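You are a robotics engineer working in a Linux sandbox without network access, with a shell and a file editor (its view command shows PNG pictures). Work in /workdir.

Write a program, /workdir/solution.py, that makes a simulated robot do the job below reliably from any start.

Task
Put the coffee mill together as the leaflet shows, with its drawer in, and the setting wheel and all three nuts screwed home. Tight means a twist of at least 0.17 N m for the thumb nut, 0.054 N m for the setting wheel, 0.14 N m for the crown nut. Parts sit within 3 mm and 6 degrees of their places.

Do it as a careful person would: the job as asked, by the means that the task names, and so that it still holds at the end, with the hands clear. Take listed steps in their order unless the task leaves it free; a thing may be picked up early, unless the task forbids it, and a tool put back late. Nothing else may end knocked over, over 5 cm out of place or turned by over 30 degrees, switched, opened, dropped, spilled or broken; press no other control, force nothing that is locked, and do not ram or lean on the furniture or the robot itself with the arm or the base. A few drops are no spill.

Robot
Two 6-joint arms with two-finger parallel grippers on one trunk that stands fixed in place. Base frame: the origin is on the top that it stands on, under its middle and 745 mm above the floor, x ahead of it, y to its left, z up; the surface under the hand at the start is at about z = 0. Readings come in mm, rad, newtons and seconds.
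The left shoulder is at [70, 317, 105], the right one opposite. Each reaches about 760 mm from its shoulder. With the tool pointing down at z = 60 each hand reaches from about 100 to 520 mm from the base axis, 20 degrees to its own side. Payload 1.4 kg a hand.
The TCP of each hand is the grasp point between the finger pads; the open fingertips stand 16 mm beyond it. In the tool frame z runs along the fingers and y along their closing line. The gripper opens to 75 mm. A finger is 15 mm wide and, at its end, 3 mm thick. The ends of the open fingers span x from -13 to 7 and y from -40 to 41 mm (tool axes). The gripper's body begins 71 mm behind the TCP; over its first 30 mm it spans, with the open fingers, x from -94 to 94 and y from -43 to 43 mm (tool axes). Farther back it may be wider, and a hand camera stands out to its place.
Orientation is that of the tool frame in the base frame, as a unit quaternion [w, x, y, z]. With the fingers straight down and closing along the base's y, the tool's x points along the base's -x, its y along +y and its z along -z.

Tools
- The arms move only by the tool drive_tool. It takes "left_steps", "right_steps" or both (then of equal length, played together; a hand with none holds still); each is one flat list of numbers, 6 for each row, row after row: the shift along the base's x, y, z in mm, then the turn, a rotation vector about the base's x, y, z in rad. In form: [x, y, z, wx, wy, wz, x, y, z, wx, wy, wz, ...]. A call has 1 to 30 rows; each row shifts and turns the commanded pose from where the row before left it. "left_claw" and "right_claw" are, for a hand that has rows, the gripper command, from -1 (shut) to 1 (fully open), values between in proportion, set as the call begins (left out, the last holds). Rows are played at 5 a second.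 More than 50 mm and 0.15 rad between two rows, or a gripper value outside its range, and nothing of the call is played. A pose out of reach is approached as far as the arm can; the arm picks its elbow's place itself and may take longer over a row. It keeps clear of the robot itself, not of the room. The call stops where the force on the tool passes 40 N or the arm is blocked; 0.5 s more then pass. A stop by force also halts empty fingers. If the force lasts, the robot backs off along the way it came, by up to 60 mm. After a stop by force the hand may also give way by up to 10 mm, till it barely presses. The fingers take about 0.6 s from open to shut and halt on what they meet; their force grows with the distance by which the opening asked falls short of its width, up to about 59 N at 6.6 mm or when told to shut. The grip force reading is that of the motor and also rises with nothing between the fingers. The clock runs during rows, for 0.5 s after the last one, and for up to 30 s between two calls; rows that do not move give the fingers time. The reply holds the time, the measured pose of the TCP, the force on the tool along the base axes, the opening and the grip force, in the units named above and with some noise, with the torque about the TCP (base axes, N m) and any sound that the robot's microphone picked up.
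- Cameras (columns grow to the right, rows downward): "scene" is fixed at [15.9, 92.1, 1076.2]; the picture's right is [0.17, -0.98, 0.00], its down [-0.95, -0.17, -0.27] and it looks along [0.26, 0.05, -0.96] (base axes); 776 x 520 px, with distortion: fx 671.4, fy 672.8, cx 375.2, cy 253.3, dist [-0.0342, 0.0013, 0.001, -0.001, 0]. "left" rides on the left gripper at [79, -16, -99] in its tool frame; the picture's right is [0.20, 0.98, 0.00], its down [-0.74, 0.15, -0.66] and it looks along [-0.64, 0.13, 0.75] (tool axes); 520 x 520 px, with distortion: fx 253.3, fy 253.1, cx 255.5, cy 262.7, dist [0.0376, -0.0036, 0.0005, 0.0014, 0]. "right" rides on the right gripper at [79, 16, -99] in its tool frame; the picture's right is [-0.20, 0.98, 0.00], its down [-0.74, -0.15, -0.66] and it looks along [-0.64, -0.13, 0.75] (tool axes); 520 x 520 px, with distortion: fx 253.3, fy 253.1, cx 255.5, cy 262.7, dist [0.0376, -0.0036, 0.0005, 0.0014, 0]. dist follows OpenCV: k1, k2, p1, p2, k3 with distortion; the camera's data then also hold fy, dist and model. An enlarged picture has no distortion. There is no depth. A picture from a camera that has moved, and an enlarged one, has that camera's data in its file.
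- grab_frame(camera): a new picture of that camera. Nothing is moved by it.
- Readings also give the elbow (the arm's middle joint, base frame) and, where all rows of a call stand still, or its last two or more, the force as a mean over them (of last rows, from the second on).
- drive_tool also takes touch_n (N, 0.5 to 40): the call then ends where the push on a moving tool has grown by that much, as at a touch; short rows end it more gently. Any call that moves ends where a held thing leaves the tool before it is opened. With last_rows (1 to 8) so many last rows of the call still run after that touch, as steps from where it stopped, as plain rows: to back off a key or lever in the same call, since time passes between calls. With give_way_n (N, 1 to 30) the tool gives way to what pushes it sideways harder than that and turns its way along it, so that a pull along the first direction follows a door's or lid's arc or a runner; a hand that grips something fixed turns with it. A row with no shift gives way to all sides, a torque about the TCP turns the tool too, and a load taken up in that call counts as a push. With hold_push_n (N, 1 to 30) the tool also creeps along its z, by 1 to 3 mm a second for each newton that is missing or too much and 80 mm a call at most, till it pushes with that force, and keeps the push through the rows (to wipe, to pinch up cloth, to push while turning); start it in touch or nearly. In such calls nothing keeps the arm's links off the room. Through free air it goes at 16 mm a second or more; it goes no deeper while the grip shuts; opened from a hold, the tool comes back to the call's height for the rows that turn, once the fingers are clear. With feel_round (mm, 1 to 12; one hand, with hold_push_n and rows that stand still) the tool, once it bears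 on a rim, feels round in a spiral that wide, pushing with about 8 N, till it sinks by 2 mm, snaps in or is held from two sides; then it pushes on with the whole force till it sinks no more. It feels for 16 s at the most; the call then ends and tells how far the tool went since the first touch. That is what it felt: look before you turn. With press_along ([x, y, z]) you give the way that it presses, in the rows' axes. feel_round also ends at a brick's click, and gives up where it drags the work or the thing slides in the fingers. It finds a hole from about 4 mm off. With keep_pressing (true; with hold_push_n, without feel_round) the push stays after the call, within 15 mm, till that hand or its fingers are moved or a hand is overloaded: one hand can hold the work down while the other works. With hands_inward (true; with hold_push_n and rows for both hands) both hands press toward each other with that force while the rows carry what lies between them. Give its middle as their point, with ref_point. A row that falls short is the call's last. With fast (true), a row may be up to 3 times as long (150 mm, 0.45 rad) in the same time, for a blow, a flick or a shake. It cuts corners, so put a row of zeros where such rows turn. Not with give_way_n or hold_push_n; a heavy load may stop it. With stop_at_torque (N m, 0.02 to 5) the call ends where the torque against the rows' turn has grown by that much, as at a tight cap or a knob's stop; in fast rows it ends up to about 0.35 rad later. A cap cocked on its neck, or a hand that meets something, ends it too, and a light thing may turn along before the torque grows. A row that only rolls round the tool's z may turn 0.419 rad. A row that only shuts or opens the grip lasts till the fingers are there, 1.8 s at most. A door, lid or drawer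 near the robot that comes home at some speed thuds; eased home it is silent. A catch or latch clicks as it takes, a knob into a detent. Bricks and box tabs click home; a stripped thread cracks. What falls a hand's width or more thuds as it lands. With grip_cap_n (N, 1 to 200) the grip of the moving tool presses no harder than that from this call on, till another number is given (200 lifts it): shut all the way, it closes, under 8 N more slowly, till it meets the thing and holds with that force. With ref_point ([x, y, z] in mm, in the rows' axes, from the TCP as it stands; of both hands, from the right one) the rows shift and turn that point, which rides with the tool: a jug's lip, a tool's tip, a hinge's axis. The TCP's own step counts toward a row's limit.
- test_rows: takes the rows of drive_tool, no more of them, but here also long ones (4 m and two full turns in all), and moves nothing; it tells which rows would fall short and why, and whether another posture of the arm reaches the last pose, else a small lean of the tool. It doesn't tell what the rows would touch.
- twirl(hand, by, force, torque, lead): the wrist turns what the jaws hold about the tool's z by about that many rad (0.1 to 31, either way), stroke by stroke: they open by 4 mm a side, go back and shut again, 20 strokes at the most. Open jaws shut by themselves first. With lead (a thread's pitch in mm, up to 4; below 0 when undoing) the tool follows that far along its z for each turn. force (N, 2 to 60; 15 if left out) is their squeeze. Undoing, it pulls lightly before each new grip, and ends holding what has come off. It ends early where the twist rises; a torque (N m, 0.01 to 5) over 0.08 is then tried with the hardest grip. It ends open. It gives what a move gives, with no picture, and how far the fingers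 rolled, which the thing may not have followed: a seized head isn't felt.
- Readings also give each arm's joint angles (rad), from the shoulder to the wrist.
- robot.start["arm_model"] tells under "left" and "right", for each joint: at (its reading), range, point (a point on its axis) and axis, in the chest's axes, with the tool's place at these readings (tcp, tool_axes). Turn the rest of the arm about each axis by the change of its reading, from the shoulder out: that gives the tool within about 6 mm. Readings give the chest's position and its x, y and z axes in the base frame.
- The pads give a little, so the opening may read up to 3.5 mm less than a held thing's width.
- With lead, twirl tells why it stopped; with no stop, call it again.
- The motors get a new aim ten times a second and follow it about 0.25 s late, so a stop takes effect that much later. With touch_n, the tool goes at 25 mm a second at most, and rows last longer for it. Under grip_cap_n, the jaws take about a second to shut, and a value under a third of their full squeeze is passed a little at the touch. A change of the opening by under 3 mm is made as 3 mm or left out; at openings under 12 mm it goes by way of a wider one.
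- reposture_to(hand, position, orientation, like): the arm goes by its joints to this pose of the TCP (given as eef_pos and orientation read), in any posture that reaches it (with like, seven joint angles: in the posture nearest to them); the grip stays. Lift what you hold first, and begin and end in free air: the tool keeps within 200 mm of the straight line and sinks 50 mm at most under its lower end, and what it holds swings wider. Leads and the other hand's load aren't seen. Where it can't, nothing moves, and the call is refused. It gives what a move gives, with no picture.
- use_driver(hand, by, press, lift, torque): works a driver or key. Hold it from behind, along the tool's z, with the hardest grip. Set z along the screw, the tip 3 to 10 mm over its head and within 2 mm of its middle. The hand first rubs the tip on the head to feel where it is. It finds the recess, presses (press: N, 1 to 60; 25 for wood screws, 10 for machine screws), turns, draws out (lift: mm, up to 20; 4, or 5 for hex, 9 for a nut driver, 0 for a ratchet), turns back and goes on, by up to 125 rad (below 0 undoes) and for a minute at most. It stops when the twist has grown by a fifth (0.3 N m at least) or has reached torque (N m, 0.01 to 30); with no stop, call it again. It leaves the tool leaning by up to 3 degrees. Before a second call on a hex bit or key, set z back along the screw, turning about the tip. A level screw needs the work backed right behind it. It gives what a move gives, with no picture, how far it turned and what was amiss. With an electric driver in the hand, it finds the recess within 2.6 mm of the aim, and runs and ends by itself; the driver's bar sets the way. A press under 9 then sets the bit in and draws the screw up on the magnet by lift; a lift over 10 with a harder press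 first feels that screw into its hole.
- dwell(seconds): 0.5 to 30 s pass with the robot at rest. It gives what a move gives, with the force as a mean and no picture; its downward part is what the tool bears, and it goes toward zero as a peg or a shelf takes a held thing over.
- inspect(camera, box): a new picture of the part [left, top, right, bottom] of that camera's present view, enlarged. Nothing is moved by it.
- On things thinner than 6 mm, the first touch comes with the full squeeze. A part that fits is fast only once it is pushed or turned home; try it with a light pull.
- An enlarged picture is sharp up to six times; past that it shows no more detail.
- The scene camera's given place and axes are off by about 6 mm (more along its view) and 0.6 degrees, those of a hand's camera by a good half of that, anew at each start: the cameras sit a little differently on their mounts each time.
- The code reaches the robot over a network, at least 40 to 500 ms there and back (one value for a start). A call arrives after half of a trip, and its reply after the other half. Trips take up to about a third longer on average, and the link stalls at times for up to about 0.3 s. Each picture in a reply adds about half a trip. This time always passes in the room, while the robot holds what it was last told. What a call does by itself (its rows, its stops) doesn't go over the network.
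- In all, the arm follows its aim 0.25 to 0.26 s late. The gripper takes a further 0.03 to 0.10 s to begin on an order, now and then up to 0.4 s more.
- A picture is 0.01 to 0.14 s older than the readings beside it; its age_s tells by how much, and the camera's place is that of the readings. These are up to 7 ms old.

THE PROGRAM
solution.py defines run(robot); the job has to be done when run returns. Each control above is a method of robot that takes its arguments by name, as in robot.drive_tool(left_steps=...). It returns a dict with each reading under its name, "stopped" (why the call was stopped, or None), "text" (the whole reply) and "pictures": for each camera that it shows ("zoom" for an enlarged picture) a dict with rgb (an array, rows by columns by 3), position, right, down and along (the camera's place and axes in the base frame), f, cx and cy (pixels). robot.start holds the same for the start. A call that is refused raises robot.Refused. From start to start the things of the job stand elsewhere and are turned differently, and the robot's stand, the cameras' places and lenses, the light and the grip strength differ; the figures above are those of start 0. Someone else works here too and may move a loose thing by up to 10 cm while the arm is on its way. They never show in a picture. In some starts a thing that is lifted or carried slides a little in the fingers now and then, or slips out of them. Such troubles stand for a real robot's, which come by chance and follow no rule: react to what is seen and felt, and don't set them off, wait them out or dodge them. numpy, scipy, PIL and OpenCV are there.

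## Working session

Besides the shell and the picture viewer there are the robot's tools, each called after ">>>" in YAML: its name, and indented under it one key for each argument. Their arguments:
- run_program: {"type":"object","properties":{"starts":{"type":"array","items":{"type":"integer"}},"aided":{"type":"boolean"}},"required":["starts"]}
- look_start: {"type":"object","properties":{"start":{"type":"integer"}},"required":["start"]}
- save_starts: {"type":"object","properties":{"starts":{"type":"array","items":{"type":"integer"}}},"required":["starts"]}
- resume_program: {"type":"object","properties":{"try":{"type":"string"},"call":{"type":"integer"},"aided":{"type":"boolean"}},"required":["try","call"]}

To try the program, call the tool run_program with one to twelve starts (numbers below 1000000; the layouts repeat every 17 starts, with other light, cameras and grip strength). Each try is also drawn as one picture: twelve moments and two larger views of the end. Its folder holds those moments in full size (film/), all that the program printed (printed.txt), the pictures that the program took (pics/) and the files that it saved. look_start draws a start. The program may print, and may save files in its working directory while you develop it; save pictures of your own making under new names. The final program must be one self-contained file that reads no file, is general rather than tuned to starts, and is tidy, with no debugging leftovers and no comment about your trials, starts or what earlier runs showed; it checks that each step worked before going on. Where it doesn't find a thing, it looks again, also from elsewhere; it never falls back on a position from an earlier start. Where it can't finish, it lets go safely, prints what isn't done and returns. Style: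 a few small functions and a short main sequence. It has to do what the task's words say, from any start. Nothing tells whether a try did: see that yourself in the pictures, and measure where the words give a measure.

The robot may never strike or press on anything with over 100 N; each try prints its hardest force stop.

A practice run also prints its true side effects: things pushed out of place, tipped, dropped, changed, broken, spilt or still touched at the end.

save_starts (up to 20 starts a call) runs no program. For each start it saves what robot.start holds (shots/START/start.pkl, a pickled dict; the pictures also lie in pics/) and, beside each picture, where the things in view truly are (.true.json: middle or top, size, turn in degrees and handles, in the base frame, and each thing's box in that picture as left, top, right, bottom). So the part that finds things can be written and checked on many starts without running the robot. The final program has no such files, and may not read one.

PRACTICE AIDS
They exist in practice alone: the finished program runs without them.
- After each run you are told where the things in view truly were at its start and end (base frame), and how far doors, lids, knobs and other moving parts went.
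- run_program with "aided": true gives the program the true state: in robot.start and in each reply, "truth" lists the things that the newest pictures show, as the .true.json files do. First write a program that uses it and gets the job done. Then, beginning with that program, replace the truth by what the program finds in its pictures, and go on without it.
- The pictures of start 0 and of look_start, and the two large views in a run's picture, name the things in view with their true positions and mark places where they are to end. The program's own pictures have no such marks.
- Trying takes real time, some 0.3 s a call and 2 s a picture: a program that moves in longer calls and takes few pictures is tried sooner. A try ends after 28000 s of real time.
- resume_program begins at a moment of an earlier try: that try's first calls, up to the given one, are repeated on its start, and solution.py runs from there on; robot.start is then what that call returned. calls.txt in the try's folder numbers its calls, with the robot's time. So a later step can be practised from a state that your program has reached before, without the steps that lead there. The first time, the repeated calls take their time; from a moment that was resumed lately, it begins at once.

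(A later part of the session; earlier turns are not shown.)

```bash
cd /workdir && cat src/i_handling.py src/j_fitting.py
```

```text
# ---------------------------------------------------------------- taking things up and putting them down

class Handling(Lookout):
    def holds(self, arm, grip, pose, relief):
        """The ways in which an arm can take a part that lies at a pose, the best first."""
        outline = hand_points(abs(grip.width) + 16)
        for lean in grip.leans:
            holds = [grip.hold(heading, lean) for heading in grip.headings]
            for hold in sorted(holds, key=lambda hold: arm.spin(pose @ hold)):
                if relief.depth(apply(pose @ hold, outline)) < 3 and arm.reaches(pose @ hold, at(z=45) @ pose @ hold):
                    yield hold

    def approach(self, arm, thing, hold, opening, above=45):
        """Brings a hand down to a pose in the frame of a thing, looking at the thing on the way."""
        self.move(arm, arm.over(thing.pose @ hold, above), opening=opening)
        self.sight(arm, thing)
        arm.aim(arm.over(thing.pose @ hold, above - 10), tolerance=2)
        self.sight(arm, thing, 5)
        waypoints = arm.path(*[arm.over(thing.pose @ hold, z) for z in np.linspace(above - 12, 0, 4)])
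        arm.follow(arm.backed_off(waypoints[0]) + waypoints[1:], stride=25)
        arm.land(thing.pose @ hold)

    def grasp(self, arm, part, hold, grip, above=45):
        """Grips a part; hold is the tool's pose in the part's frame. Where the fingers miss it, they go deeper."""
        self.approach(arm, part, hold, grip.open, above)
        if not grip.fits(arm.grip(grip.shut)):
            arm.grip(grip.open)
            arm.land(at(z=-3) @ part.pose @ hold)
            if not grip.fits(arm.grip(grip.shut)):
                arm.grip(grip.open)
                raise Trouble(f"the fingers missed the {part.name}")
        carried = inv(arm.pose()) @ part.pose
        self.holder, self.load, self.grip = arm, part, grip
        self.hold = inv(at(0, -apply(carried, grip.point)[1]) @ carried)

    def take(self, arm, part, hold, grip):
        self.grasp(arm, part, hold, grip)
        part.origin = part.pose
        arm.shift(z=30)
        self.check_hold()

    def release(self, arm, grip):
        arm.grip(min(grip.width + 10, FULL_OPENING) if grip.width > 0 else 20)
        self.holder = None

    def set_down(self, spot):
        """Sets the held part down on a spot."""
        arm = self.holder
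        self.move(arm, at(z=22) @ spot @ self.hold)
        self.check_hold()
        arm.aim(at(z=15) @ spot @ self.hold)
        arm.glide(spot @ self.hold, stride=6)
        arm.land(at(z=1) @ spot @ self.hold)
        self.load.pose = spot
        self.release(arm, self.grip)
        arm.rise(50)

    def held(self, pose=None):
        """A guess of where the held part is."""
        if not self.grip.fits(self.holder.opening()):
            raise Trouble(f"the {self.load.name} has slipped")
        tool = self.holder.pose()
        return Guess(self.load.mesh, tool @ inv(self.hold) if pose is None else pose, [1.5, 0.7, 1.5, 1, 3, 2], tool[:3, :3])

    def check_hold(self):
        """Looks how the held part lies between the fingers, where it may have slid or swung."""
        part, tool, others = self.load, self.holder.pose(), self.others(self.load)
        pose = self.held().pose
        view = self.cameras[self.holder].look(apply(pose, part.mesh.points), 12)
        pivot = tool @ at(z=10)
        for swings in ([0], range(-30, 31, 5)):
            swung = [pivot @ pitch(swing) @ inv(pivot) @ pose for swing in swings]
            starts = [pose] + [slide(view, part.mesh, start, 10, others, tool @ roll(90)) for start in swung]
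            guess = best_of(fit([view], [self.held(start)], others, (14, 7, 4, 3)) for start in starts)
            if guess.support > 0.65:
                break
        if guess.support < 0.45:
            raise Trouble(f"the {part.name} isn't seen between the fingers")
        self.hold, part.pose = inv(guess.pose) @ tool, guess.pose

    def put_aside(self, arm, part, grip, cost, suits):
        """Puts a part on a cheap, free spot of the table that suits."""
        relief, wide = self.relief(6, part), self.relief(24, part)
        spots = [at(x, y, 0, yaw) for x in range(120, 400, 15) for y in range(-540, 541, 15) for yaw in range(0, 360, 30)]
        spots = sorted((spot for spot in spots if not wide.under(apply(spot, part.mesh.points)).any()), key=cost)
        for hold in self.holds(arm, grip, part.pose, relief):
            for spot in spots[:3000]:
                if (arm.spin(spot @ hold) < 70 and arm.reaches(spot @ hold) and suits(spot)
                        and relief.depth(apply(spot @ hold, hand_points(abs(grip.width) + 16))) < 3):
                    self.take(arm, part, hold, grip)
                    return self.set_down(spot)
        raise Trouble(f"there is no room to put down the {part.name}")

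    def box_holds(self, stand, relief):
        """The arms and holds with which the box can be slid to a stand."""
        poses = [nudge(self.box.pose, gap(self.box.pose, stand) * share) for share in np.linspace(1, 0, 7)]
        foot = np.mgrid[-72:73:12, -87:70:12, 0:1].reshape(3, -1).T
        if any(relief.under(apply(pose, foot)).any() for pose in poses[:-2]):
            return
        for lean in self.box.grip.leans:
            for arm in sorted(self.arms, key=lambda arm: arm.distance(stand)):
                for heading in self.box.grip.headings:
                    hold = self.box.grip.hold(heading, lean)
                    if arm.reaches(*[pose @ hold for pose in poses[::2]]):
                        yield arm, hold

    def move_box(self, cost, suits):
        """Brings the box to a cheap stand that suits, in up to three slides."""
        stands = [at(x, y, 0, yaw) for x in range(170, 340, 15) for y in range(-180, 181, 15) for yaw in range(0, 360, 10)]
        costs, relief = np.array([cost(stand) for stand in stands]), self.relief(12, self.box)
        for _ in range(3):
            now = cost(self.box.pose) if suits(self.box.pose) else np.inf
            ways = np.array([norm(stand[:2, 3] - self.box.pose[:2, 3]) + abs(wrap(yaw_of(stand) - yaw_of(self.box.pose)))
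                             for stand in stands])
            better = (stands[k] for k in np.argsort(costs + 0.15 * ways) if costs[k] < now - 40)
            way = next(((stand, *way) for stand in better if suits(stand) for way in self.box_holds(stand, relief)), None)
            if way is None:
                break
            self.slide_box(*way)

    def slide_box(self, stand, arm, hold):
        """Slides the box with the fingers spread in its hole."""
        self.withdraw(self.other(arm))
        self.grasp(arm, self.box, hold, self.box.grip, 95)
        self.holder = None
        step, hold = gap(self.box.pose, stand) * [1, 1, 0, 0, 0, 1], inv(self.box.pose) @ at(z=-6) @ arm.pose()
        arm.follow(arm.path(*[nudge(self.box.pose, step * k / 8) @ hold for k in range(1, 9)]), stride=15)
        goal = arm.aimed
        for _ in range(3):
            arm.follow([arm.aimed + 0.7 * (goal - arm.joints())], stride=15, onward=True)
        arm.follow([arm.joints()], onward=True)
        moved = arm.pose() @ inv(hold)
        self.box.pose = at(*moved[:2, 3], 0, yaw_of(moved))
        arm.grip(10)
        arm.rise(100)
        self.sight(arm, self.box)


# ---------------------------------------------------------------- putting parts on the mill, while the other hand watches

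class Fitting(Handling):
    def watch(self, arm, target):
        """Takes a hand to where its camera sees a point of the mill from another side than the working hand's."""
        camera, worker = self.cameras[arm], self.other(arm)
        target, wide, low = apply(self.box.pose, target), self.relief(40), self.relief(21)
        across, outline, now = unit(target - self.cameras[worker].pose()[:3, 3]), hand_points(FULL_OPENING), arm.pose()
        stands = [now] + [at(*arm.foot, 0, bearing) @ pointing(reach, 0, 190, spin, lean) for bearing in range(-70, 71, 10)
                          for reach in range(220, 421, 50) for spin in range(-90, 91, 15) for lean in (30, 45)]
        around = target + np.vstack([np.eye(3), -np.eye(3), np.zeros(3)]) * 18
        hidden = View(camera.picture, camera.given @ camera.mount).hidden(
            np.vstack([apply(inv(stand), around) for stand in stands]), [fingers(FULL_OPENING)]).reshape(len(stands), -1)

        def cost(stand):
            eye = stand @ camera.given
            ray = target - eye[:3, 3]
            heading, aside = np.degrees(np.arctan2(ray[1], ray[0])), np.degrees(np.arccos(unit(ray) @ eye[:3, 2]))
            return (80 * abs(unit(ray) @ across) + 0.1 * norm(ray) + 5 * max(aside - 28, 0)
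                    + 3 * max(28 - abs(wrap(heading - yaw_of(self.box.pose), 180)), 0)
                    + 0.1 * arm.spin(stand) + min(0.3 * norm((stand - now)[:3, 3]), 12))

        def is_free(stand):
            points = apply(stand, outline)
            return (wide.depth(points) < -15 and norm(points[:, :2] - target[:2]).min() > 130
                    and arm.solve(stand) is not None and self.is_clear(arm, arm.route(stand, low)))

        order = np.argsort([cost(stand) for stand in stands] + 10 * hidden.sum(1))
        stand = next((stands[k] for k in order if is_free(stands[k])), now)
        if stand is not now:
            self.move(arm, stand, opening=FULL_OPENING)
        self.sight(arm, self.box)
        self.skew = np.eye(4)

    def both_look(self, arm, points, load, reach):
        """Takes a picture of some points with either hand, and lines both up on the mill, the working hand and its load."""
        watcher = self.other(arm)
        own = self.cameras[arm].look(points, least=100)
        side = self.cameras[watcher].look(apply(inv(self.skew), points), least=110)
        side.pose = self.skew @ side.pose
        hand, mill = sum(load, arm.meshes()[0]), self.mill()
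        self.box.pose = slide(side, mill, self.box.pose, reach, [hand, *self.hands()])
        stand, shifts = mill.moved(self.box.pose), np.mgrid[-6:7, -6:7, -5:6].reshape(3, -1).T * reach / 6
        score = (own.match(*own.contour(stand, [hand, *self.hands()], 9), shifts, 3)
                 + side.match(*side.contour(hand, [stand, *watcher.meshes()], 9), -shifts, 3))
        shift = at(*shifts[score.argmax()])
        self.box.pose, side.pose = shift @ self.box.pose, shift @ side.pose
        return own, side

    def fit_mill(self, arm, views, part, guess, *loose):
        """Fits a part, the mill and some loose parts of it to both hands' views. Returns the part's pose on the mill."""
        box = Guess(self.mill(part, *loose), self.box.pose, [1.5, 1.5, 1, 0.3, 0.3, 1.5])
        box.first = upright(box.pose)
        mates = [Guess(mate.mesh, self.box.pose @ mate.place, [0.5, 0.5, 0.5, 0.3, 0.3, 3]) for mate in loose]
        fit(views, [guess, box, *mates], self.others(part, self.box), (12, 6, 4, 3))
        if box.support < 0.48:
            raise Trouble("the mill isn't where it was")
        self.skew, self.box.pose = views[1].pose @ inv(self.cameras[self.other(arm)].pose()), box.pose
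        for mate, found in zip(loose, mates):
            if found.support > 0.5 and mate.is_home(inv(box.pose) @ found.pose):
                mate.settle(inv(box.pose) @ found.pose)
        return inv(box.pose) @ guess.pose

    def compare(self, around=None):
        """Looks at the held part and the mill with both hands, closely where points of the mill are given.

        Returns the part's pose in the box's frame.
        """
        arm, part = self.holder, self.load
        for again in (False, True):
            held = self.held()
            load = part.mesh.moved(held.pose)
            points = np.vstack([load.points, apply(self.box.pose, self.mill().points if around is None else around)])
            views = self.both_look(arm, points, [load], 9 if around is None or again else 4)
            seen = self.fit_mill(arm, views, part, held, *([part.mate] if part.mate and around is not None else []))
            if held.support > 0.58 or again:
                break
            self.check_hold()
        self.hold, part.pose = inv(held.pose) @ arm.pose(), held.pose
        return seen

    def centred(self, place, height):
        """A place of the held part, moved to a height and onto the axis of its mate."""
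        part, place = self.load, at(z=height - place[2, 3]) @ place
        if part.mate and (part.kind != "bridge" or height > 141):
            place[:2, 3] = part.mate.place[:2, 3]
        return place

    def steer(self, place, around, way=DOWN, tolerance=0.8):
        """Brings the held part to a place in the box's frame; it is to go on a way from there."""
        for attempt in range(4):
            seen = self.compare(around if attempt else None)
            place = self.centred(place, place[2, 3])
            if self.load.symmetry == ROUND:
                place = at(*place[:3, 3], yaw_of(seen))
            miss = gap(place, seen)
            if attempt and norm(np.cross(miss[:3], way)) < tolerance and abs(miss[:3] @ way) < 3.5 and norm(miss[3:]) < 0.02:
                return seen
            self.holder.aim(self.box.pose @ place @ self.hold, self.box.pose[:3, :3] @ way, tolerance - 0.1, inv(self.hold))
        return self.compare(around)

    def present(self, place):
        """Brings the held part over its place, in line with it. Returns where it is, and the points to look at."""
        arm, part, over = self.holder, self.load, self.load.over(place)
        goal = self.box.pose @ over @ self.hold
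        outline = np.vstack([apply(goal, hand_points(arm.opening())), apply(self.box.pose @ over, part.mesh.points)])
        above = max(self.relief(10, part).depth(outline) + 12, 8)
        self.move(arm, arm.over(goal, above))
        self.watch(self.other(arm), over[:3, 3])
        self.check_hold()
        if above > 20:
            self.compare()
            arm.glide(self.box.pose @ at(z=above - 8) @ over @ self.hold)
            arm.glide(self.box.pose @ at(z=6) @ over @ self.hold)
        around = apply(over, part.mesh.points * [1, 1, 0] - [0, 0, 20])
        return self.steer(over, around), around

    def peck(self, spot):
        """Lifts the held part off what it has caught on and sets it down on a spot, a few times or till it sinks in."""
        arm = self.holder
        for _ in range(3):
            held = arm.pose() @ inv(self.hold)
            if held[2, 3] < spot[2, 3] - 1.2:
                break
            tool = nudge(held, 0.6 * gap(held, spot) * [1, 1, 0, 1, 1, 1]) @ self.hold
            lifted, down = arm.path(at(z=13) @ tool, tool)
            arm.follow([lifted, *arm.backed_off(lifted), down], stride=7)

    def rub(self, round_):
        """Moves the held part to and fro over the ledge that it rests on; the shaft in its hole keeps it from straying."""
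        arm, held = self.holder, self.holder.pose() @ inv(self.hold)
        twist = np.radians(3 * round_ if self.load is self.crank else 1)
        for heading in 55 * round_ + np.array([0, 90]):
            step = np.r_[(8 + round_) * at(yaw=heading)[:3, 0], 0, 0, twist]
            start = arm.pose() @ inv(self.hold)
            if start[2, 3] > held[2, 3] - 1.2:
                arm.follow(arm.path(*[nudge(start, way * step) @ self.hold for way in (1, -1, 0)]), stride=5)

    def lower(self, place, seen, around):
        """Lowers the held part to its place, and seeks the way where it catches."""
        part = self.load
        end, aimed, stalls = place[2, 3] + part.grip.drop, seen[2, 3], 0
        while (height := seen[2, 3]) > max(end + 1.5, place[2, 3] + 3.5 * (stalls > 3)):
            if stalls > 9:
                raise Trouble(f"the {part.name} doesn't go down")
            ledge = max((entry for entry in part.entries if entry < height + 1.2), default=-99)
            miss = gap(seen, self.centred(place, height)) * [1, 1, 0, 1, 1, part.symmetry > ROUND]
            if height - aimed < 3 + (stalls > 2) * 4 or not stalls and height > ledge + 1.2:
                bottom = max(end - 2, height - 20, ledge - 5 if height < ledge + 7 else ledge + 3) - stalls
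                self.holder.glide(self.box.pose @ at(z=bottom - aimed) @ nudge(seen, 0.5 * miss) @ self.hold, stride=10)
                aimed = bottom
            elif height < part.entries[0] - 3 and stalls > 1 and stalls != 6:
                self.rub(stalls - 1)
            else:
                aside = 0.12 * max(stalls - 2, 0) * at(yaw=137 * stalls)[:3, 0]
                self.peck(self.box.pose @ at(*aside) @ nudge(seen, miss))
            seen = self.compare(around)
            stalls = stalls + 1 if seen[2, 3] > height - 1 else 0
        return seen

    def put_down(self, place, seen, around):
        """Lowers the held part to its place and lets go; a threaded one stays in the fingers."""
        arm, part = self.holder, self.load
        seen = self.lower(place, seen, around)
        part.pose = self.holder = None
        if part.thread:
            return part.settle(seen)
        self.release(arm, part.grip)
        part.place = at(*place[:3, 3], yaw_of(seen))
        arm.rise(45)

    def examine(self, arm, part):
        """Looks where a part sits on the mill, or has stuck on its way there. Returns whether it is seen."""
        way = [nudge(part.place, gap(part.place, part.over(part.place)) * share) for share in np.linspace(0, 1, 40)]
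        for places in (way[:1], way):
            points = [apply(self.box.pose @ place, part.mesh.points) for place in (at(z=-20) @ places[0], places[-1])]
            views, others = self.both_look(arm, np.vstack(points), [], 6), self.others(part)
            start = max((self.box.pose @ place for place in places),
                        key=lambda pose: sum(view.score(part.mesh.moved(pose), others) for view in views))
            guess = Guess(part.mesh, start, [1.5, 1.5, 2, 3, 3, 3])
            seen = self.fit_mill(arm, views, part, guess)
            if guess.support > 0.5:
                part.settle(seen)
                return True
        return False

    def push_in(self, depths):
        """Slides the held drawer on till it is home, and lets go."""
        arm, drawer = self.holder, self.drawer
        inward, start, stand = self.box.pose[:3, :3] @ [0, 1, 0], arm.pose(), self.box.pose
        for depth in depths:
            arm.glide(at(*inward * depth) @ at(z=-min(depth / 50, 2)) @ start, stride=12)
            seen = self.compare(self.box.mesh.points)
            if seen[1, 3] > drawer.home[1, 3] - 0.2:
                break
            if seen[1, 3] < drawer.home[1, 3] - 5 and gap(stand, self.box.pose)[:3] @ inward > 7:
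                raise Trouble("the drawer pushes the box away")
        self.release(arm, drawer.grip)
        drawer.place, drawer.pose = seen, None
        arm.shift(*inward * -15 + [0, 0, 40])

    def slide_in(self):
        """Takes the drawer by its knob and puts it into the box. Returns the arm."""
        drawer = self.drawer
        arm, over = self.holder or self.nearest(drawer.pose), drawer.over(drawer.home)
        before = at(0, -18, 8) @ over
        if not self.holder:
            def hold_at(pose):
                return next(self.holds(arm, drawer.grip, pose, relief), None)

            relief = self.relief(6, drawer)
            if hold_at(drawer.pose) is None:
                self.put_aside(arm, drawer, DRAWER_WALL, lambda spot: arm.spin(spot @ drawer.grip.hold(90, 25))
                               + abs(arm.distance(spot) - 260) + 2 * max(330 - norm(gap(spot, self.box.pose)[:2]), 0),
                               lambda spot: hold_at(spot) is not None)
            self.make_way(arm, before)
            if hold_at(drawer.pose) is None:
                raise Trouble("the drawer's knob is out of reach")
            self.take(arm, drawer, hold_at(drawer.pose), drawer.grip)
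        self.move(arm, self.box.pose @ before @ self.hold, self.box.pose[:3, :3] @ [0, 1, 0])
        self.watch(self.other(arm), [0, -90, 40])
        self.check_hold()
        self.steer(over, block(-66, 66, -85, 0, 0, 62).points, (0, 1, 0))
        self.push_in((16, 24, 60, 100, 116, 121, 127))
        return arm

    def make_way(self, arm, before):
        """Stands the box where an arm can slide the drawer in, from a place before it."""
        hold, relief = self.drawer.grip.hold(90, 25), self.relief(12, self.box, self.drawer)
        ends = [at(z=-8) @ before @ hold, self.drawer.home @ hold]
        outline = np.vstack([apply(ends[0], hand_points(35)), apply(at(z=-8) @ before, self.drawer.mesh.points)])

        def cost(stand):
            return sum(3 * max(arm.spin(stand @ end) - 55, 0) + 2 * max(abs(arm.distance(stand @ end) - 310) - 90, 0)
                       for end in ends)

        self.move_box(cost, lambda stand: relief.depth(apply(stand, outline)) < -2
                      and arm.reaches(*[stand @ end for end in ends]))

    def drawer_gap(self, arm):
        """Looks how far the drawer stands out of the box."""
        self.sight(arm, self.box)
        drawer, others = self.drawer, self.others(self.drawer, self.box)
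        view = self.cameras[arm].look(apply(self.box.pose, block(-66, 66, -110, -20, 0, 62).points))
        mill = Guess(self.mill(drawer), slide(view, self.mill(drawer), self.box.pose, 4, others), [2, 2, 1, 0.2, 0.2, 1])
        start = max((mill.pose @ at(0, -out) @ drawer.home for out in range(40)),
                    key=lambda pose: view.score(drawer.mesh.moved(pose), [mill.mesh.moved(mill.pose), *others]))
        guess = fit([view], [Guess(drawer.mesh, start, [1, 2, 0.5, 0.3, 0.3, 1], start[:3, :3]), mill], others, (8, 4, 3))
        return drawer.home[1, 3] - (inv(mill.pose) @ guess.pose)[1, 3]

    def close_drawer(self):
        """Pushes the drawer home with the shut fingertips, if it has crept out."""
        facing = max(self.arms, key=lambda arm: unit(self.box.pose[:2, 3] - arm.foot) @ self.box.pose[:2, 1])
        for allowed in (1.8, 2.2, 2.6, 3):
            spin = np.clip(wrap(yaw_of(self.box.pose) + 90 - facing.bearing(self.box.pose)), -75, 75)
            self.overlook(facing, self.box.pose @ self.drawer.home, spin, height=170)
            if (out := self.drawer_gap(facing)) < allowed:
                self.drawer.place = at(0, -max(out, 0)) @ self.drawer.home
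                return
            relief, pose = self.relief(3, self.drawer), self.box.pose @ self.drawer.home
            arm, hold = next(((arm, hold) for arm in (facing, self.other(facing))
                              for hold in self.holds(arm, DRAWER_PUSH, pose, relief)
                              if arm.reaches(pose @ at(0, -out - 10) @ hold)), (None, None))
            if not arm:
                raise Trouble("the drawer's knob is out of reach")
            self.approach(arm, self.box, self.drawer.home @ at(0, -out - 10) @ hold, 0, 70)
            start = arm.pose()
            arm.glide(self.box.pose @ self.drawer.home @ at(0, 11) @ hold, stride=4)
            arm.follow(arm.path(start, arm.over(start, 60)), onward=True)
        raise Trouble("the drawer doesn't stay shut")
```

```bash
cd /workdir && cat src/k_screwing.py src/l_workshop.py src/m_main.py; cat dev/dev_solution.py dev/harness.py
```

```text
# ---------------------------------------------------------------- screwing

class Screwing(Fitting):
    def grip_at(self, arm, part, spin):
        """The tool's pose on a threaded part on the mill, turned by so much from the way that the arm points."""
        axis = self.box.pose @ part.place
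        return at(*axis[:3, 3], arm.bearing(axis)) @ part.grip.hold(spin, 20)

    def sweep(self, arm, part):
        """The least and the most spin with which an arm can grip a threaded part."""
        most = 45 if self.holds_crank(self.other(arm)) else 75
        spins = [spin for spin in np.arange(-most, most + 1, 7.5) if arm.reaches(self.grip_at(arm, part, spin))]
        if len(spins) < 6:
            raise Trouble(f"the {arm.side} hand can't turn the {part.name}")
        return spins[0], spins[-1]

    def room(self, arm, part):
        """How far the hand can still turn a part clockwise."""
        return wrap(heading_of(arm.pose()) - arm.bearing(self.box.pose @ part.place)) - self.sweep(arm, part)[0]

    def arc(self, arm, part, start, angles, push=0):
        """The waypoints that turn a gripped part clockwise by the angles, from a pose of the tool."""
        centre = (self.box.pose @ part.place)[:3, 3]
        centre += start[:3, 1] * ((start[:3, 3] - centre) @ start[:3, 1])
        return arm.path(*[at(*centre, -angle) @ at(*-centre) @ at(z=-push) @ start for angle in angles])

    def regrip(self, arm, part, spin=90):
        """Takes a new grip on a threaded part, at the start of a stroke if no spin is given."""
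        if arm.opening() < part.grip.width + 5:
            arm.grip(part.grip.open)
        self.sight(arm, self.box, 6)
        spin = np.clip(spin, *self.sweep(arm, part))
        swing = wrap(heading_of(arm.pose()) - heading_of(self.grip_at(arm, part, spin)))
        if abs(swing) > 10:
            arm.follow(self.arc(arm, part, arm.pose(), np.linspace(0, swing, 12)[1:]))
            self.sight(arm, self.box, 6)
        hold = self.grip_at(arm, part, spin)
        for _ in range(3):
            if norm(gap(arm.pose(), hold)[:3]) > 2:
                arm.glide(hold)
        if not part.grip.fits(arm.grip(0)):
            raise Trouble(f"the fingers missed the {part.name}")

    def wind(self, arm, part):
        """Turns the gripped part by a stroke. Returns if it resisted; if not, the hand has gone back open."""
        start, angles = arm.pose(), np.arange(0, max(self.room(arm, part), 0) + 4, 7.5)
        stopped = arm.follow(self.arc(arm, part, start, angles, part.thread.push), stop_at_torque=0.25)
        part.place = at(z=part.thread.lead * wrap(heading_of(arm.pose()) - heading_of(start)) / 360) @ part.place
        if not stopped:
            back = self.arc(arm, part, start, [*angles[::-3], 0])
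            if part.thread.push:
                arm.follow(back[:1], onward=True)
            arm.follow(back, onward=True, fast=True, opening=part.grip.open)
        return bool(stopped)

    def tighten(self, arm, part):
        """Presses on the gripped part and turns it on in small steps. Returns if the twist came up and stayed."""
        thread, start, room = part.thread, arm.pose(), self.room(arm, part)
        arm.aimed, angle, push, twists = arm.joints(), 0, 0, [0] * thread.steps
        while angle < room and np.mean(twists[-thread.steps:]) < thread.twist:
            while thread.press and push < 70 and (lack := thread.press - arm.reading("force")[2]) > 0:
                push += np.clip(lack, 2, 12)
                if arm.follow(self.arc(arm, part, start, [angle], push), stride=5, onward=True):
                    return False
            angle += thread.step
            if arm.follow(self.arc(arm, part, start, angle - np.array([2, 1, 0]) * thread.step / 3, push), onward=True):
                return False
            twists.append(min(arm.reading("wrist_torque")[2], 1.5 * thread.twist))
            if angle > 4 * thread.step and np.mean(twists[-3:]) < thread.twist / 2:
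                break
        arm.follow(self.arc(arm, part, start, [angle - thread.step / 2]), stride=10, onward=True)
        return np.mean(twists[-thread.steps:]) >= thread.twist

    def screw_home(self, arm, part):
        """Screws a gripped part home stroke by stroke, and lets go."""
        home, helper = part.home[2, 3], self.other(arm)
        for stroke in range(45):
            if part.place[2, 3] < home - 0.4 or self.wind(arm, part):
                if part.kind == "crown" and part.place[2, 3] < home + 1 and not self.holds_crank(helper):
                    self.hold_crank(helper, part)
                elif self.tighten(arm, part):
                    break
                part.place[2, 3] = max(part.place[2, 3], home - 0.2)
            elif stroke % 6 == 5 and not self.holds_crank(helper):
                reckoned = part.place[2, 3]
                self.examine(arm, part)
                if part.place[2, 3] < reckoned + 1.5:
                    part.place[2, 3] = reckoned
            self.regrip(arm, part)
        else:
            raise Trouble(f"the {part.name} doesn't get tight")
        self.release(arm, part.grip)
        arm.rise(30)
        if self.holds_crank(helper):
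            helper.grip(50)
            helper.glide(helper.pose() @ at(z=-70))
            self.watch(helper, part.home[:3, 3])

    def turn_crank(self, arm, crown, goal, tolerance, back=180):
        """Turns the crank to a yaw on the mill by the seated crown nut: clockwise, or back by so much at the most."""
        for _ in range(10):
            self.sight(self.other(arm), self.box, 6)
            self.sight(arm, self.box, 6)
            angle = np.clip((yaw_of(self.crank.place) - goal + back) % 360 - back, -110, 110)
            if abs(angle) < tolerance:
                return
            self.regrip(arm, crown, angle / 2)
            arm.follow(self.arc(arm, crown, arm.pose(), np.linspace(0, angle, 8)))
            self.release(arm, crown.grip)
        raise Trouble("the crank doesn't turn with the crown nut")

    def holds_crank(self, arm):
        return KNOB.fits(arm.opening()) and arm.reading("grip_force") > 10

    def hold_crank(self, helper, crown):
        """Turns the crank toward a hand, which takes its knob from the side so that the spindle can't turn."""
        arm, hold = self.other(helper), KNOB.hold(180, 65)
        self.release(arm, crown.grip)
        self.turn_crank(arm, crown, helper.bearing(self.box.pose) + 180 - yaw_of(self.box.pose), 20, 20)
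        self.regrip(arm, crown, 0)
        self.release(arm, crown.grip)
        helper.travel(self.route(helper, self.box.pose @ self.crank.place @ hold @ at(z=-60)), opening=50)
        self.sight(helper, self.box, 6)
        hold = self.box.pose @ self.crank.place @ hold
        helper.aim(hold @ at(z=-40), hold[:3, 2], 2)
        helper.land(hold)
        if not KNOB.fits(helper.grip(0)):
            raise Trouble("the fingers missed the crank's knob")

    def set_square(self, arm):
        """Pinches the spindle's square, which turns its flats in line with the box's sides."""
        hold = min((self.box.pose @ SQUARE.hold(heading, 20) for heading in SQUARE.headings), key=arm.spin)
        self.move(arm, at(z=25) @ hold, opening=25)
        hold = inv(self.box.pose) @ hold
        for yaw in (0, 30, 0, -30):
            self.sight(arm, self.box, 6)
            arm.aim(self.box.pose @ at(yaw=yaw) @ hold, tolerance=2)
            surplus = arm.grip(0) - SQUARE.width + 1
            if abs(surplus) < 0.8 and yaw:
                arm.glide(self.box.pose @ hold)
            arm.grip(25)
            if abs(surplus) < 0.8:
                arm.shift(z=25)
                return
            hold = at(z=2 * np.sign(surplus)) @ hold
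        raise Trouble("the spindle's square can't be turned in line")


# ---------------------------------------------------------------- one part after the other

class Workshop(Screwing):
    def draw_near(self):
        """Stands the box where one arm can work over it with upright fingers, and the other one reaches it."""
        def cost(stand):
            near, far = sorted(self.arms, key=lambda arm: arm.distance(stand))
            slant = wrap(yaw_of(stand) - near.bearing(stand))
            return (4 * max(abs(near.distance(stand) - 255) - 15, 0) + 0.5 * far.distance(stand)
                    + 2 * min(abs(slant + 35), abs(slant - 45), 60)
                    + 2 * max(abs(wrap(yaw_of(stand) - far.bearing(stand), 180)) - 50, 0))

        self.move_box(cost, lambda stand: norm(stand[:2, 3]) > 235)

    def places(self, arm, part, hold):
        """The part's places in the box's frame that the arm reaches with a hold, the best first."""
        yaws = range(0, 360, part.symmetry)
        if part.kind in ("ring", "hopper"):
            headings = (0, 180) if part.kind == "ring" else (75, 105, 255, 285)
            yaws = [heading - heading_of(hold) for heading in headings if abs(wrap(heading - heading_of(hold), 90)) < 7]
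        places = [part.home @ at(yaw=yaw) for yaw in yaws]
        for place in sorted(places, key=lambda place: arm.spin(self.box.pose @ place @ at(yaw=-40 * bool(part.thread)) @ hold)):
            if arm.reaches(self.box.pose @ place @ hold, self.box.pose @ at(z=10) @ part.over(place) @ hold):
                yield place

    def plan(self, arm, part, pose, relief):
        """A hold and a place with which an arm can take a part from a pose to the mill, or None."""
        return next(((hold, place) for hold in self.holds(arm, part.grip, pose, relief)
                     for place in self.places(arm, part, hold)), None)

    def fetch(self, part):
        """Takes up a part, after the other arm has passed it on if need be. Returns the part's place."""
        if self.holder:
            self.check_hold()
            return next(self.places(self.holder, part, self.hold), part.home)
        near, relief = self.nearest(self.box.pose), self.relief(6, part)
        far = self.other(near)
        for arm in (near, far) if not part.thread else (near,):
            if plan := self.plan(arm, part, part.pose, relief):
                break
        else:
            self.put_aside(far, part, part.grip, lambda spot: max(near.distance(spot), far.distance(spot)),
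                           lambda spot: self.plan(near, part, spot, relief))
            arm, plan = near, self.plan(near, part, part.pose, relief)
        self.take(arm, part, plan[0], part.grip)
        return plan[1]

    def take_again(self, arm, part):
        """Grips a part that isn't home on the mill yet, and takes it on toward its place. Returns the arm."""
        if part.thread:
            self.move(arm, arm.over(self.grip_at(arm, part, 0), 25), opening=part.grip.open)
            self.watch(self.other(arm), part.place[:3, 3])
            self.regrip(arm, part)
            return arm
        place, part.pose, part.place = at(*part.home[:3, 3], yaw_of(part.place)), self.box.pose @ part.place, None
        relief = self.relief(3, part)
        arm, hold = next(((arm, hold) for arm in (arm, self.other(arm))
                          for hold in self.holds(arm, part.grip, part.pose, relief)), (None, None))
        if not arm:
            raise Trouble(f"the {part.name} is out of reach")
        self.grasp(arm, part, hold, part.grip)
        self.watch(self.other(arm), place[:3, 3])
        if part is self.drawer:
            self.push_in(range(5, 130, 10))
        else:
            around = apply(place, part.mesh.points)
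            self.put_down(place, self.compare(around), around)
        return arm

    def attach(self, part):
        """Takes a part from where it is to its place, and checks that it is there."""
        arm = self.nearest(self.box.pose)
        if part.place is not None and part.is_home(part.place) and not part.thread:
            return
        if part.place is not None:
            arm = self.take_again(arm, part)
        elif part is self.drawer:
            arm = self.slide_in()
        else:
            if part.kind == "seat" and not self.holder:
                self.draw_near()
                self.close_drawer()
            if part is self.crank and not self.holder:
                self.set_square(arm)
            place, arm = self.fetch(part), self.holder
            self.put_down(place, *self.present(place))
        if part.thread:
            self.screw_home(arm, part)
        if not self.examine(arm, part):
            part.pose, part.place = self.box.pose @ part.place, None
            raise Trouble(f"the {part.name} isn't on the mill")
        if not part.is_home(part.place):
            raise Trouble(f"the {part.name} doesn't sit right")
        if part.kind == "crown":
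            self.turn_crank(arm, part, 0, 2.5)

    def back_out(self):
        """Draws the held part off the mill, the way it went on."""
        arm, part = self.holder, self.load
        place = inv(self.box.pose) @ arm.pose() @ inv(self.hold)
        way = unit(gap(part.home, part.over(part.home))[:3])
        out = gap(place, part.over(part.home))[:3]
        if norm(np.cross(out, way)) < 25 and out @ way > -10:
            arm.shift(*self.box.pose[:3, :3] @ way * (out @ way + 12), stride=10)

    def free_hands(self):
        """Takes the hands clear of the work; one may keep a part that it holds."""
        if self.holder and self.grip.fits(self.holder.opening()):
            self.back_out()
        else:
            self.holder = None
        for arm in self.arms:
            if arm is not self.holder and arm.reading("grip_force") > 10 and arm.opening() > 3:
                arm.grip(arm.opening() + 12)
            arm.rise(40)

    def is_on_mill(self, part):
        """Looks for a part on the mill, if it was last seen there."""
        place, arm = inv(self.box.pose) @ part.pose, self.nearest(self.box.pose)
        if norm(gap(place, part.home)[:2]) > (130 if part is self.drawer else 40):
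            return False
        part.pose, part.place = None, at(*part.home[:3, 3], yaw_of(place))
        self.overlook(arm, self.box.pose @ part.home)
        self.watch(self.other(arm), part.home[:3, 3])
        if not self.examine(arm, part):
            part.pose, part.place = self.box.pose @ place, None
        return part.place is not None

    def recover(self, part, attempt):
        """Frees the hands, and looks for the mill and for a part anew. A part that won't go on is taken up anew."""
        self.free_hands()
        if self.holder and attempt % 2 == 0 and part.kind != "spindle":
            self.set_down(part.origin)
        if self.holder:
            self.withdraw(self.holder)
        self.find([self.box], [self.box.pose])
        if part.place is None and not self.holder and not self.is_on_mill(part):
            self.find([part], [part.pose])

    def mount(self, part):
        for attempt in range(7):
            try:
                if attempt:
                    self.recover(part, attempt)
                return self.attach(part)
            except Trouble as trouble:
                print(f"Trouble with the {part.name}: {trouble}.")
        raise Trouble(f"the {part.name} couldn't be put on")

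    def let_go(self):
        """Puts a held part back and takes the hands away, as far as that can be done."""
        for step in (self.free_hands, lambda: self.holder and self.set_down(self.load.origin), self.park):
            with suppress(Trouble):
                step()


def run(robot):
    shop = Workshop(robot)
    todo = list(shop.parts)
    try:
        shop.survey()
        while todo:
            shop.mount(todo[0])
            todo.pop(0)
        todo.append(shop.drawer)
        shop.close_drawer()
        shop.park()
    except Trouble as trouble:
        shop.let_go()
        print(f"Stopped: {trouble}. Not done: {', '.join(part.name for part in todo)}.")
import os; os.environ['OPENBLAS_NUM_THREADS']='1'
import sys; sys.path.insert(0,'/workdir/dev')
from harness import *
cv2.setNumThreads(1)
def run(robot):
    instrument()
    try: lib.run(start(robot))
    except SystemExit: pass
    except Exception: say(traceback.format_exc())
from lib import *
import lib,time,traceback
from spy import Spy
S={}
def say(*a): S['spy'].say(*a)
def note(*a):
    with open('fits.txt','a') as f: print(f"[{S['spy'].n}]",*a,file=f)
def caller(k=2):
    f=sys._getframe(k)
    while f.f_code.co_name[0]=='<' or f.f_code.co_name in('best_of','sought','g'): f=f.f_back
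    return f.f_code.co_name
_fit=lib.fit
def logged_fit(views,guesses,others=(),*a,**k):
    v0=[v.pose for v in views]
    r=_fit(views,guesses,others,*a,**k)
    who=caller(); t=''
    for g in guesses:
        kind=[n for n,m in MESHES.items() if m is g.mesh]
        t+=f" {kind[0] if kind else '-'} {g.support:.2f}/{g.seen} "+(show(g.pose) if len(guesses)==1 else '')+str(g6(gap(g.first,g.pose)).round(1))
    note('  fit',who,[v.n for v in views],t,*([g6(gap(p,v.pose))[3:].round(1) for p,v in zip(v0,views)] if len(views)>1 else []))
    for v in views:
        if r.support>=getattr(v,'best',0)-.1*(len(views)>1):
            v.best=r.support
            cv2.imwrite(f'my/{v.n:04d}_fit.jpg',draw(v,[g.mesh.moved(g.pose) for g in guesses],others,None,col=(0,255,255) if r.support>.5 else (0,0,255),spacing=8))
    return r
lib.fit=logged_fit; fit=logged_fit
_look=Camera.enlarge
def look(self,*a,**k):
    v=_look(self,*a,**k); v.n=S['spy'].n; pickle.dump(v.pose,open(f'my/{v.n:04d}.pose','wb')); return v
Camera.enlarge=look
NAMES={'box':'mill box','drawer':'grounds drawer','seat':'burr seat','ring':'burr ring','spindle':'burr spindle','hopper':'bean hopper','pillar':'brass pillar','bridge':'bearing bridge','nut':'thumb nut','washer':'thrust washer','wheel':'setting wheel','crank':'mill crank','crown':'crown nut','board':'-'}
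def true_pose(t,kind):
    p=MESHES[kind].points; c=(p.min(0)+p.max(0))/2
    if kind=='spindle': c[2]-=5
    T=at(*t['centre'],t['yaw'])@at(*-c)
    if kind=='box': T[2,3]=0
    return T
def known(kind): return [t for t in S['spy'].seen.values() if t['name']==NAMES[kind]]
def truth_of(kind):
    return [(t['centre'],t['yaw'],t.get('tilt'),t['foot_top_z']) for t in S['spy'].truth or [] if t['name']==NAMES[kind]]
def error(p):
    c=[true_pose(t,p.kind) for t in S['spy'].truth or [] if t['name']==NAMES[p.kind]]
    if not c or p.pose is None: return '?'
    T=min(c,key=lambda T:norm(gap(T,p.pose)[:3])); d=gap(T,p.pose)[:3].round().astype(int).tolist()
    y=wrap(yaw_of(p.pose)-yaw_of(T),p.symmetry) if p.symmetry>ROUND else 0
    return f"{d} {y:.0f}"+(' WRONG' if norm(np.array(d))>18 or abs(y)>10 else '')
def start(robot):
    S['spy']=Spy(robot); return S['spy']
def save(w,tag,loud=True):
    r,w.link.robot=w.link.robot,None
    pickle.dump((w,S['spy'].n+S.get('base',0)),open(f'state_{tag}.pkl','wb')); w.link.robot=r; (say if loud else note)('saved',tag,'call',S['spy'].n+S.get('base',0))
def load_state(run,tag): return pickle.load(open(glob.glob(f'/workdir/runs/{run}*')[0]+f'/state_{tag}.pkl','rb'))
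def restore(robot,run,tag):
    spy=start(robot); w,S['base']=load_state(run,tag); w.link.robot=spy
    if 'left_eef_pos' in robot.start: w.link.readings=robot.start
    else: spy.last=w.link.readings
    for p,q in zip(w.parts+[w.box]+w.boards,parts_in_order()+[Part('box','box')]+[Part('board','board')]*2): p.__dict__.update({k:v for k,v in q.__dict__.items() if k not in('pose','place','mate','origin')})
    return w
def rel_truth(kind):
    T=S['spy'].truth or []; b=[t for t in T if t['name']=='mill box']
    if not b: return None
    B=true_pose(b[0],'box')
    return [(apply(inv(B),true_pose(t,kind)[:3,3]).round(1).tolist(),round(wrap(t['yaw']-b[0]['yaw']),1),t.get('tilt'),t['foot_top_z']) for t in T if t['name']==NAMES[kind]]
def wrapm(name,after,cls=None):
    cls=cls or Workshop; f=getattr(cls,name)
    def g(self,*a,**k):
        r=f(self,*a,**k); after(self,r,*a,**k); return r
    setattr(cls,name,g)
def trouble(name):
    f=getattr(Workshop,name)
    def g(w,*a):
        p=a[0] if a else None
        if name=='attach': say('==',p.name,f'cpu {time.process_time():.0f}'); S['spy'].current=NAMES[p.kind]
        try: r=f(w,*a)
        except Trouble as t:
            say('TROUBLE',t,[f.name for f in traceback.extract_tb(t.__traceback__)[1:] if f.name!='g'],truth_of(p.kind) if p else ''); raise
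        if name=='attach': save(w,p.name.replace(' ','_'),False)
        return r
    setattr(Workshop,name,g)
def surveyed(w,r):
    say('cal',S['cal'].misses.round().astype(int),f'cpu {time.process_time():.0f}')
    for a,c in w.cameras.items(): note(a.side,np.degrees(a.offsets),g6(gap(at(*a.foot),a.base)),g6(gap(np.eye(4),c.mount)))
    save(w,'cal')
def instrument():
    wrapm('__init__',lambda c,r,*a: S.update(cal=c),Calibration)
    wrapm('survey',surveyed)
    wrapm('find_leaflet',lambda w,r,v: say('  leaflet',v.n,[m.points[4:8,:2].round().tolist() for m in r]))
    wrapm('identify',lambda w,r,p,views: say('  found' if r else '  NOT found',p.name,[v.n for c,v in views],*([show(p.pose),error(p)] if r else [])))
    wrapm('slide_box',lambda w,r,stand,arm,hold: say('  box',arm.side,show(stand),show(w.box.pose)))
    wrapm('take',lambda w,r,arm,p,hold,*a,**k: say('  took',arm.side,arm.opening(),'r',round(arm.distance(arm.pose())),'spin',round(arm.spin(arm.pose())),'hold',g6(gap(hold,w.hold)).round(0)))
    wrapm('tighten',lambda w,r,arm,p: say('  tighten',r,round(p.place[2,3],1),[t[1] for t in rel_truth(p.kind) or []],[t[1] for t in rel_truth('spindle') or []]))
    wrapm('turn_crank',lambda w,r,arm,p,*a: say('  crank',round(yaw_of(w.crank.place),1),rel_truth('crank')))
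    wrapm('hold_crank',lambda w,r,arm,p: say('  knob',arm.opening()))
    wrapm('drawer_gap',lambda w,r,arm: say('  drawer out',round(r,1),rel_truth('drawer')))
    wrapm('rub',lambda w,r,k: say('  rub',k))
    wrapm('peck',lambda w,r,s: say('  peck',round(s[2,3],1)))
    wrapm('compare',lambda w,r,*a: note('    seen',f"({r[0,3]:.2f},{r[1,3]:.2f},{r[2,3]:.1f}) yaw {yaw_of(r):.1f} tilt {tilt_of(r):.1f}",*([w.load.mate.place[:3,3]] if w.load.mate else []),[t[:3] for t in rel_truth(w.load.kind) or []]))
    wrapm('examine',lambda w,r,arm,p: (say if caller(2) in('attach','is_on_mill') else note)('  sits',r,g6(gap(p.home,p.place)).round(1),[t[:3] for t in rel_truth(p.kind) or []]))
    for name in ('attach','recover','survey'): trouble(name)
```

```bash
cd /workdir; ls runs | tail -20; cat dev/log.py dev/ov.py dev/calls.py dev/fits.py
```

```text
047_start121
047_start123
047_start129
047_start133
048_start120
048_start125
049_start125
050_start125
051_start136
051_start137
051_start138
051_start139
051_start140
051_start141
051_start142
051_start143
051_start144
051_start145
051_start146
051_start147
import sys,re,glob
# log.py run [from-part [to-part]] : compact log
run=sys.argv[1]; a=sys.argv[2] if len(sys.argv)>2 else None; b=sys.argv[3] if len(sys.argv)>3 else None
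for d in sorted(glob.glob(f'/workdir/runs/{run}*')):
    print('#####',d.split('/')[-1]); on=not a; last=None; out=[]
    for l in open(d+'/out.txt'):
        if a and '== '+a in l: on=True
        if b and '== '+b in l: on=False
        l=re.sub(r'\|?stops so far: \d+, the hardest at \d+ N','',l.rstrip())
        if not on or 'NOT found' in l or l.endswith('drive_tool None ') or 'saved' in l or ('  found' in l and 'WRONG' not in l and 'box' in l): continue
        l=re.sub(r'; the commanded pose is now the measured one','',l); l=re.sub(r'\|?stopped in row \d+ \(\w+ hand\): the held thing left the tool',' LEFT',l)
        l=re.sub(r' cpu \d+','',l); l=re.sub(r' t=\d+','',l); l=re.sub(r' +',' ',l).replace('.0,',',').replace('.0]',']')
        if re.match(r'\[\d+\] (peck|rub)',l): out[-1]+=' |'+l.split('] ')[1]; continue
        out.append(l[:230])
    print('\n'.join(out))
import cv2,numpy as np,sys,glob,os
run=glob.glob(f'/workdir/runs/{sys.argv[1]}*')[0]; cols=int(sys.argv[2]); size=int(sys.argv[3])
ims=[]
for n in sys.argv[4:]:
    raw=n.endswith('r'); n=int(n.rstrip('r')); f=f'{run}/my/{n:04d}_fit.jpg'
    f=f if os.path.exists(f) and not raw else f.replace('_fit','')
    if not os.path.exists(f): print('no',n); continue
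    i=cv2.imread(f)
    s=size/max(i.shape[:2]); i=cv2.resize(i,None,fx=s,fy=s,interpolation=cv2.INTER_AREA if s<1 else cv2.INTER_CUBIC); cv2.putText(i,str(n),(5,20),0,.7,(255,255,255),2); ims.append(i)
H=max(i.shape[0] for i in ims); W=max(i.shape[1] for i in ims)
g=[np.pad(i,((0,H-i.shape[0]),(0,W-i.shape[1]),(0,0))) for i in ims]
while len(g)%cols: g.append(np.zeros_like(g[0]))
cv2.imwrite('/workdir/v/out.png',np.vstack([np.hstack(g[i:i+cols]) for i in range(0,len(g),cols)]))
import sys,json,glob,numpy as np
run,a,b=sys.argv[1],int(sys.argv[2]),int(sys.argv[3])
for l in open(glob.glob(f'/workdir/runs/{run}*')[0]+'/log.jsonl'):
    l=json.loads(l)
    if a<=l['n']<=b and 'time' in l['r']:
        r=l['r']; k=l['args']; hs=[h for h in ('left','right') if h+'_steps' in k or k.get('hand')==h] or ['left']
        for h in hs:
            rows=np.array(k.get(h+'_steps',[0]*6)).reshape(-1,6); s=rows.sum(0)
            print(l['n'],f"t{r['time']:.0f}",h[0],len(rows),s[:3].round(1),np.degrees(s[3:]).round(0),{x:round(y,2) for x,y in k.items() if 'steps' not in x and not isinstance(y,(list,str))} or '','p',r[h+'_eef_pos'],'F',r[h+'_force'],'T',r[h+'_wrist_torque'],'w',r[h+'_grip_width'],r[h+'_grip_force'],(r['stopped'] or '')[:40])
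import sys,re,glob
run,a,b=sys.argv[1],int(sys.argv[2]),int(sys.argv[3]); pat=sys.argv[4] if len(sys.argv)>4 else ''
for l in open(glob.glob(f'/workdir/runs/{run}*')[0]+'/fits.txt'):
    m=re.match(r'\[(\d+)\]',l)
    if m and a<=int(m[1])<=b and re.search(pat,l): print(re.sub(r' +',' ',l.rstrip())[:200])
```

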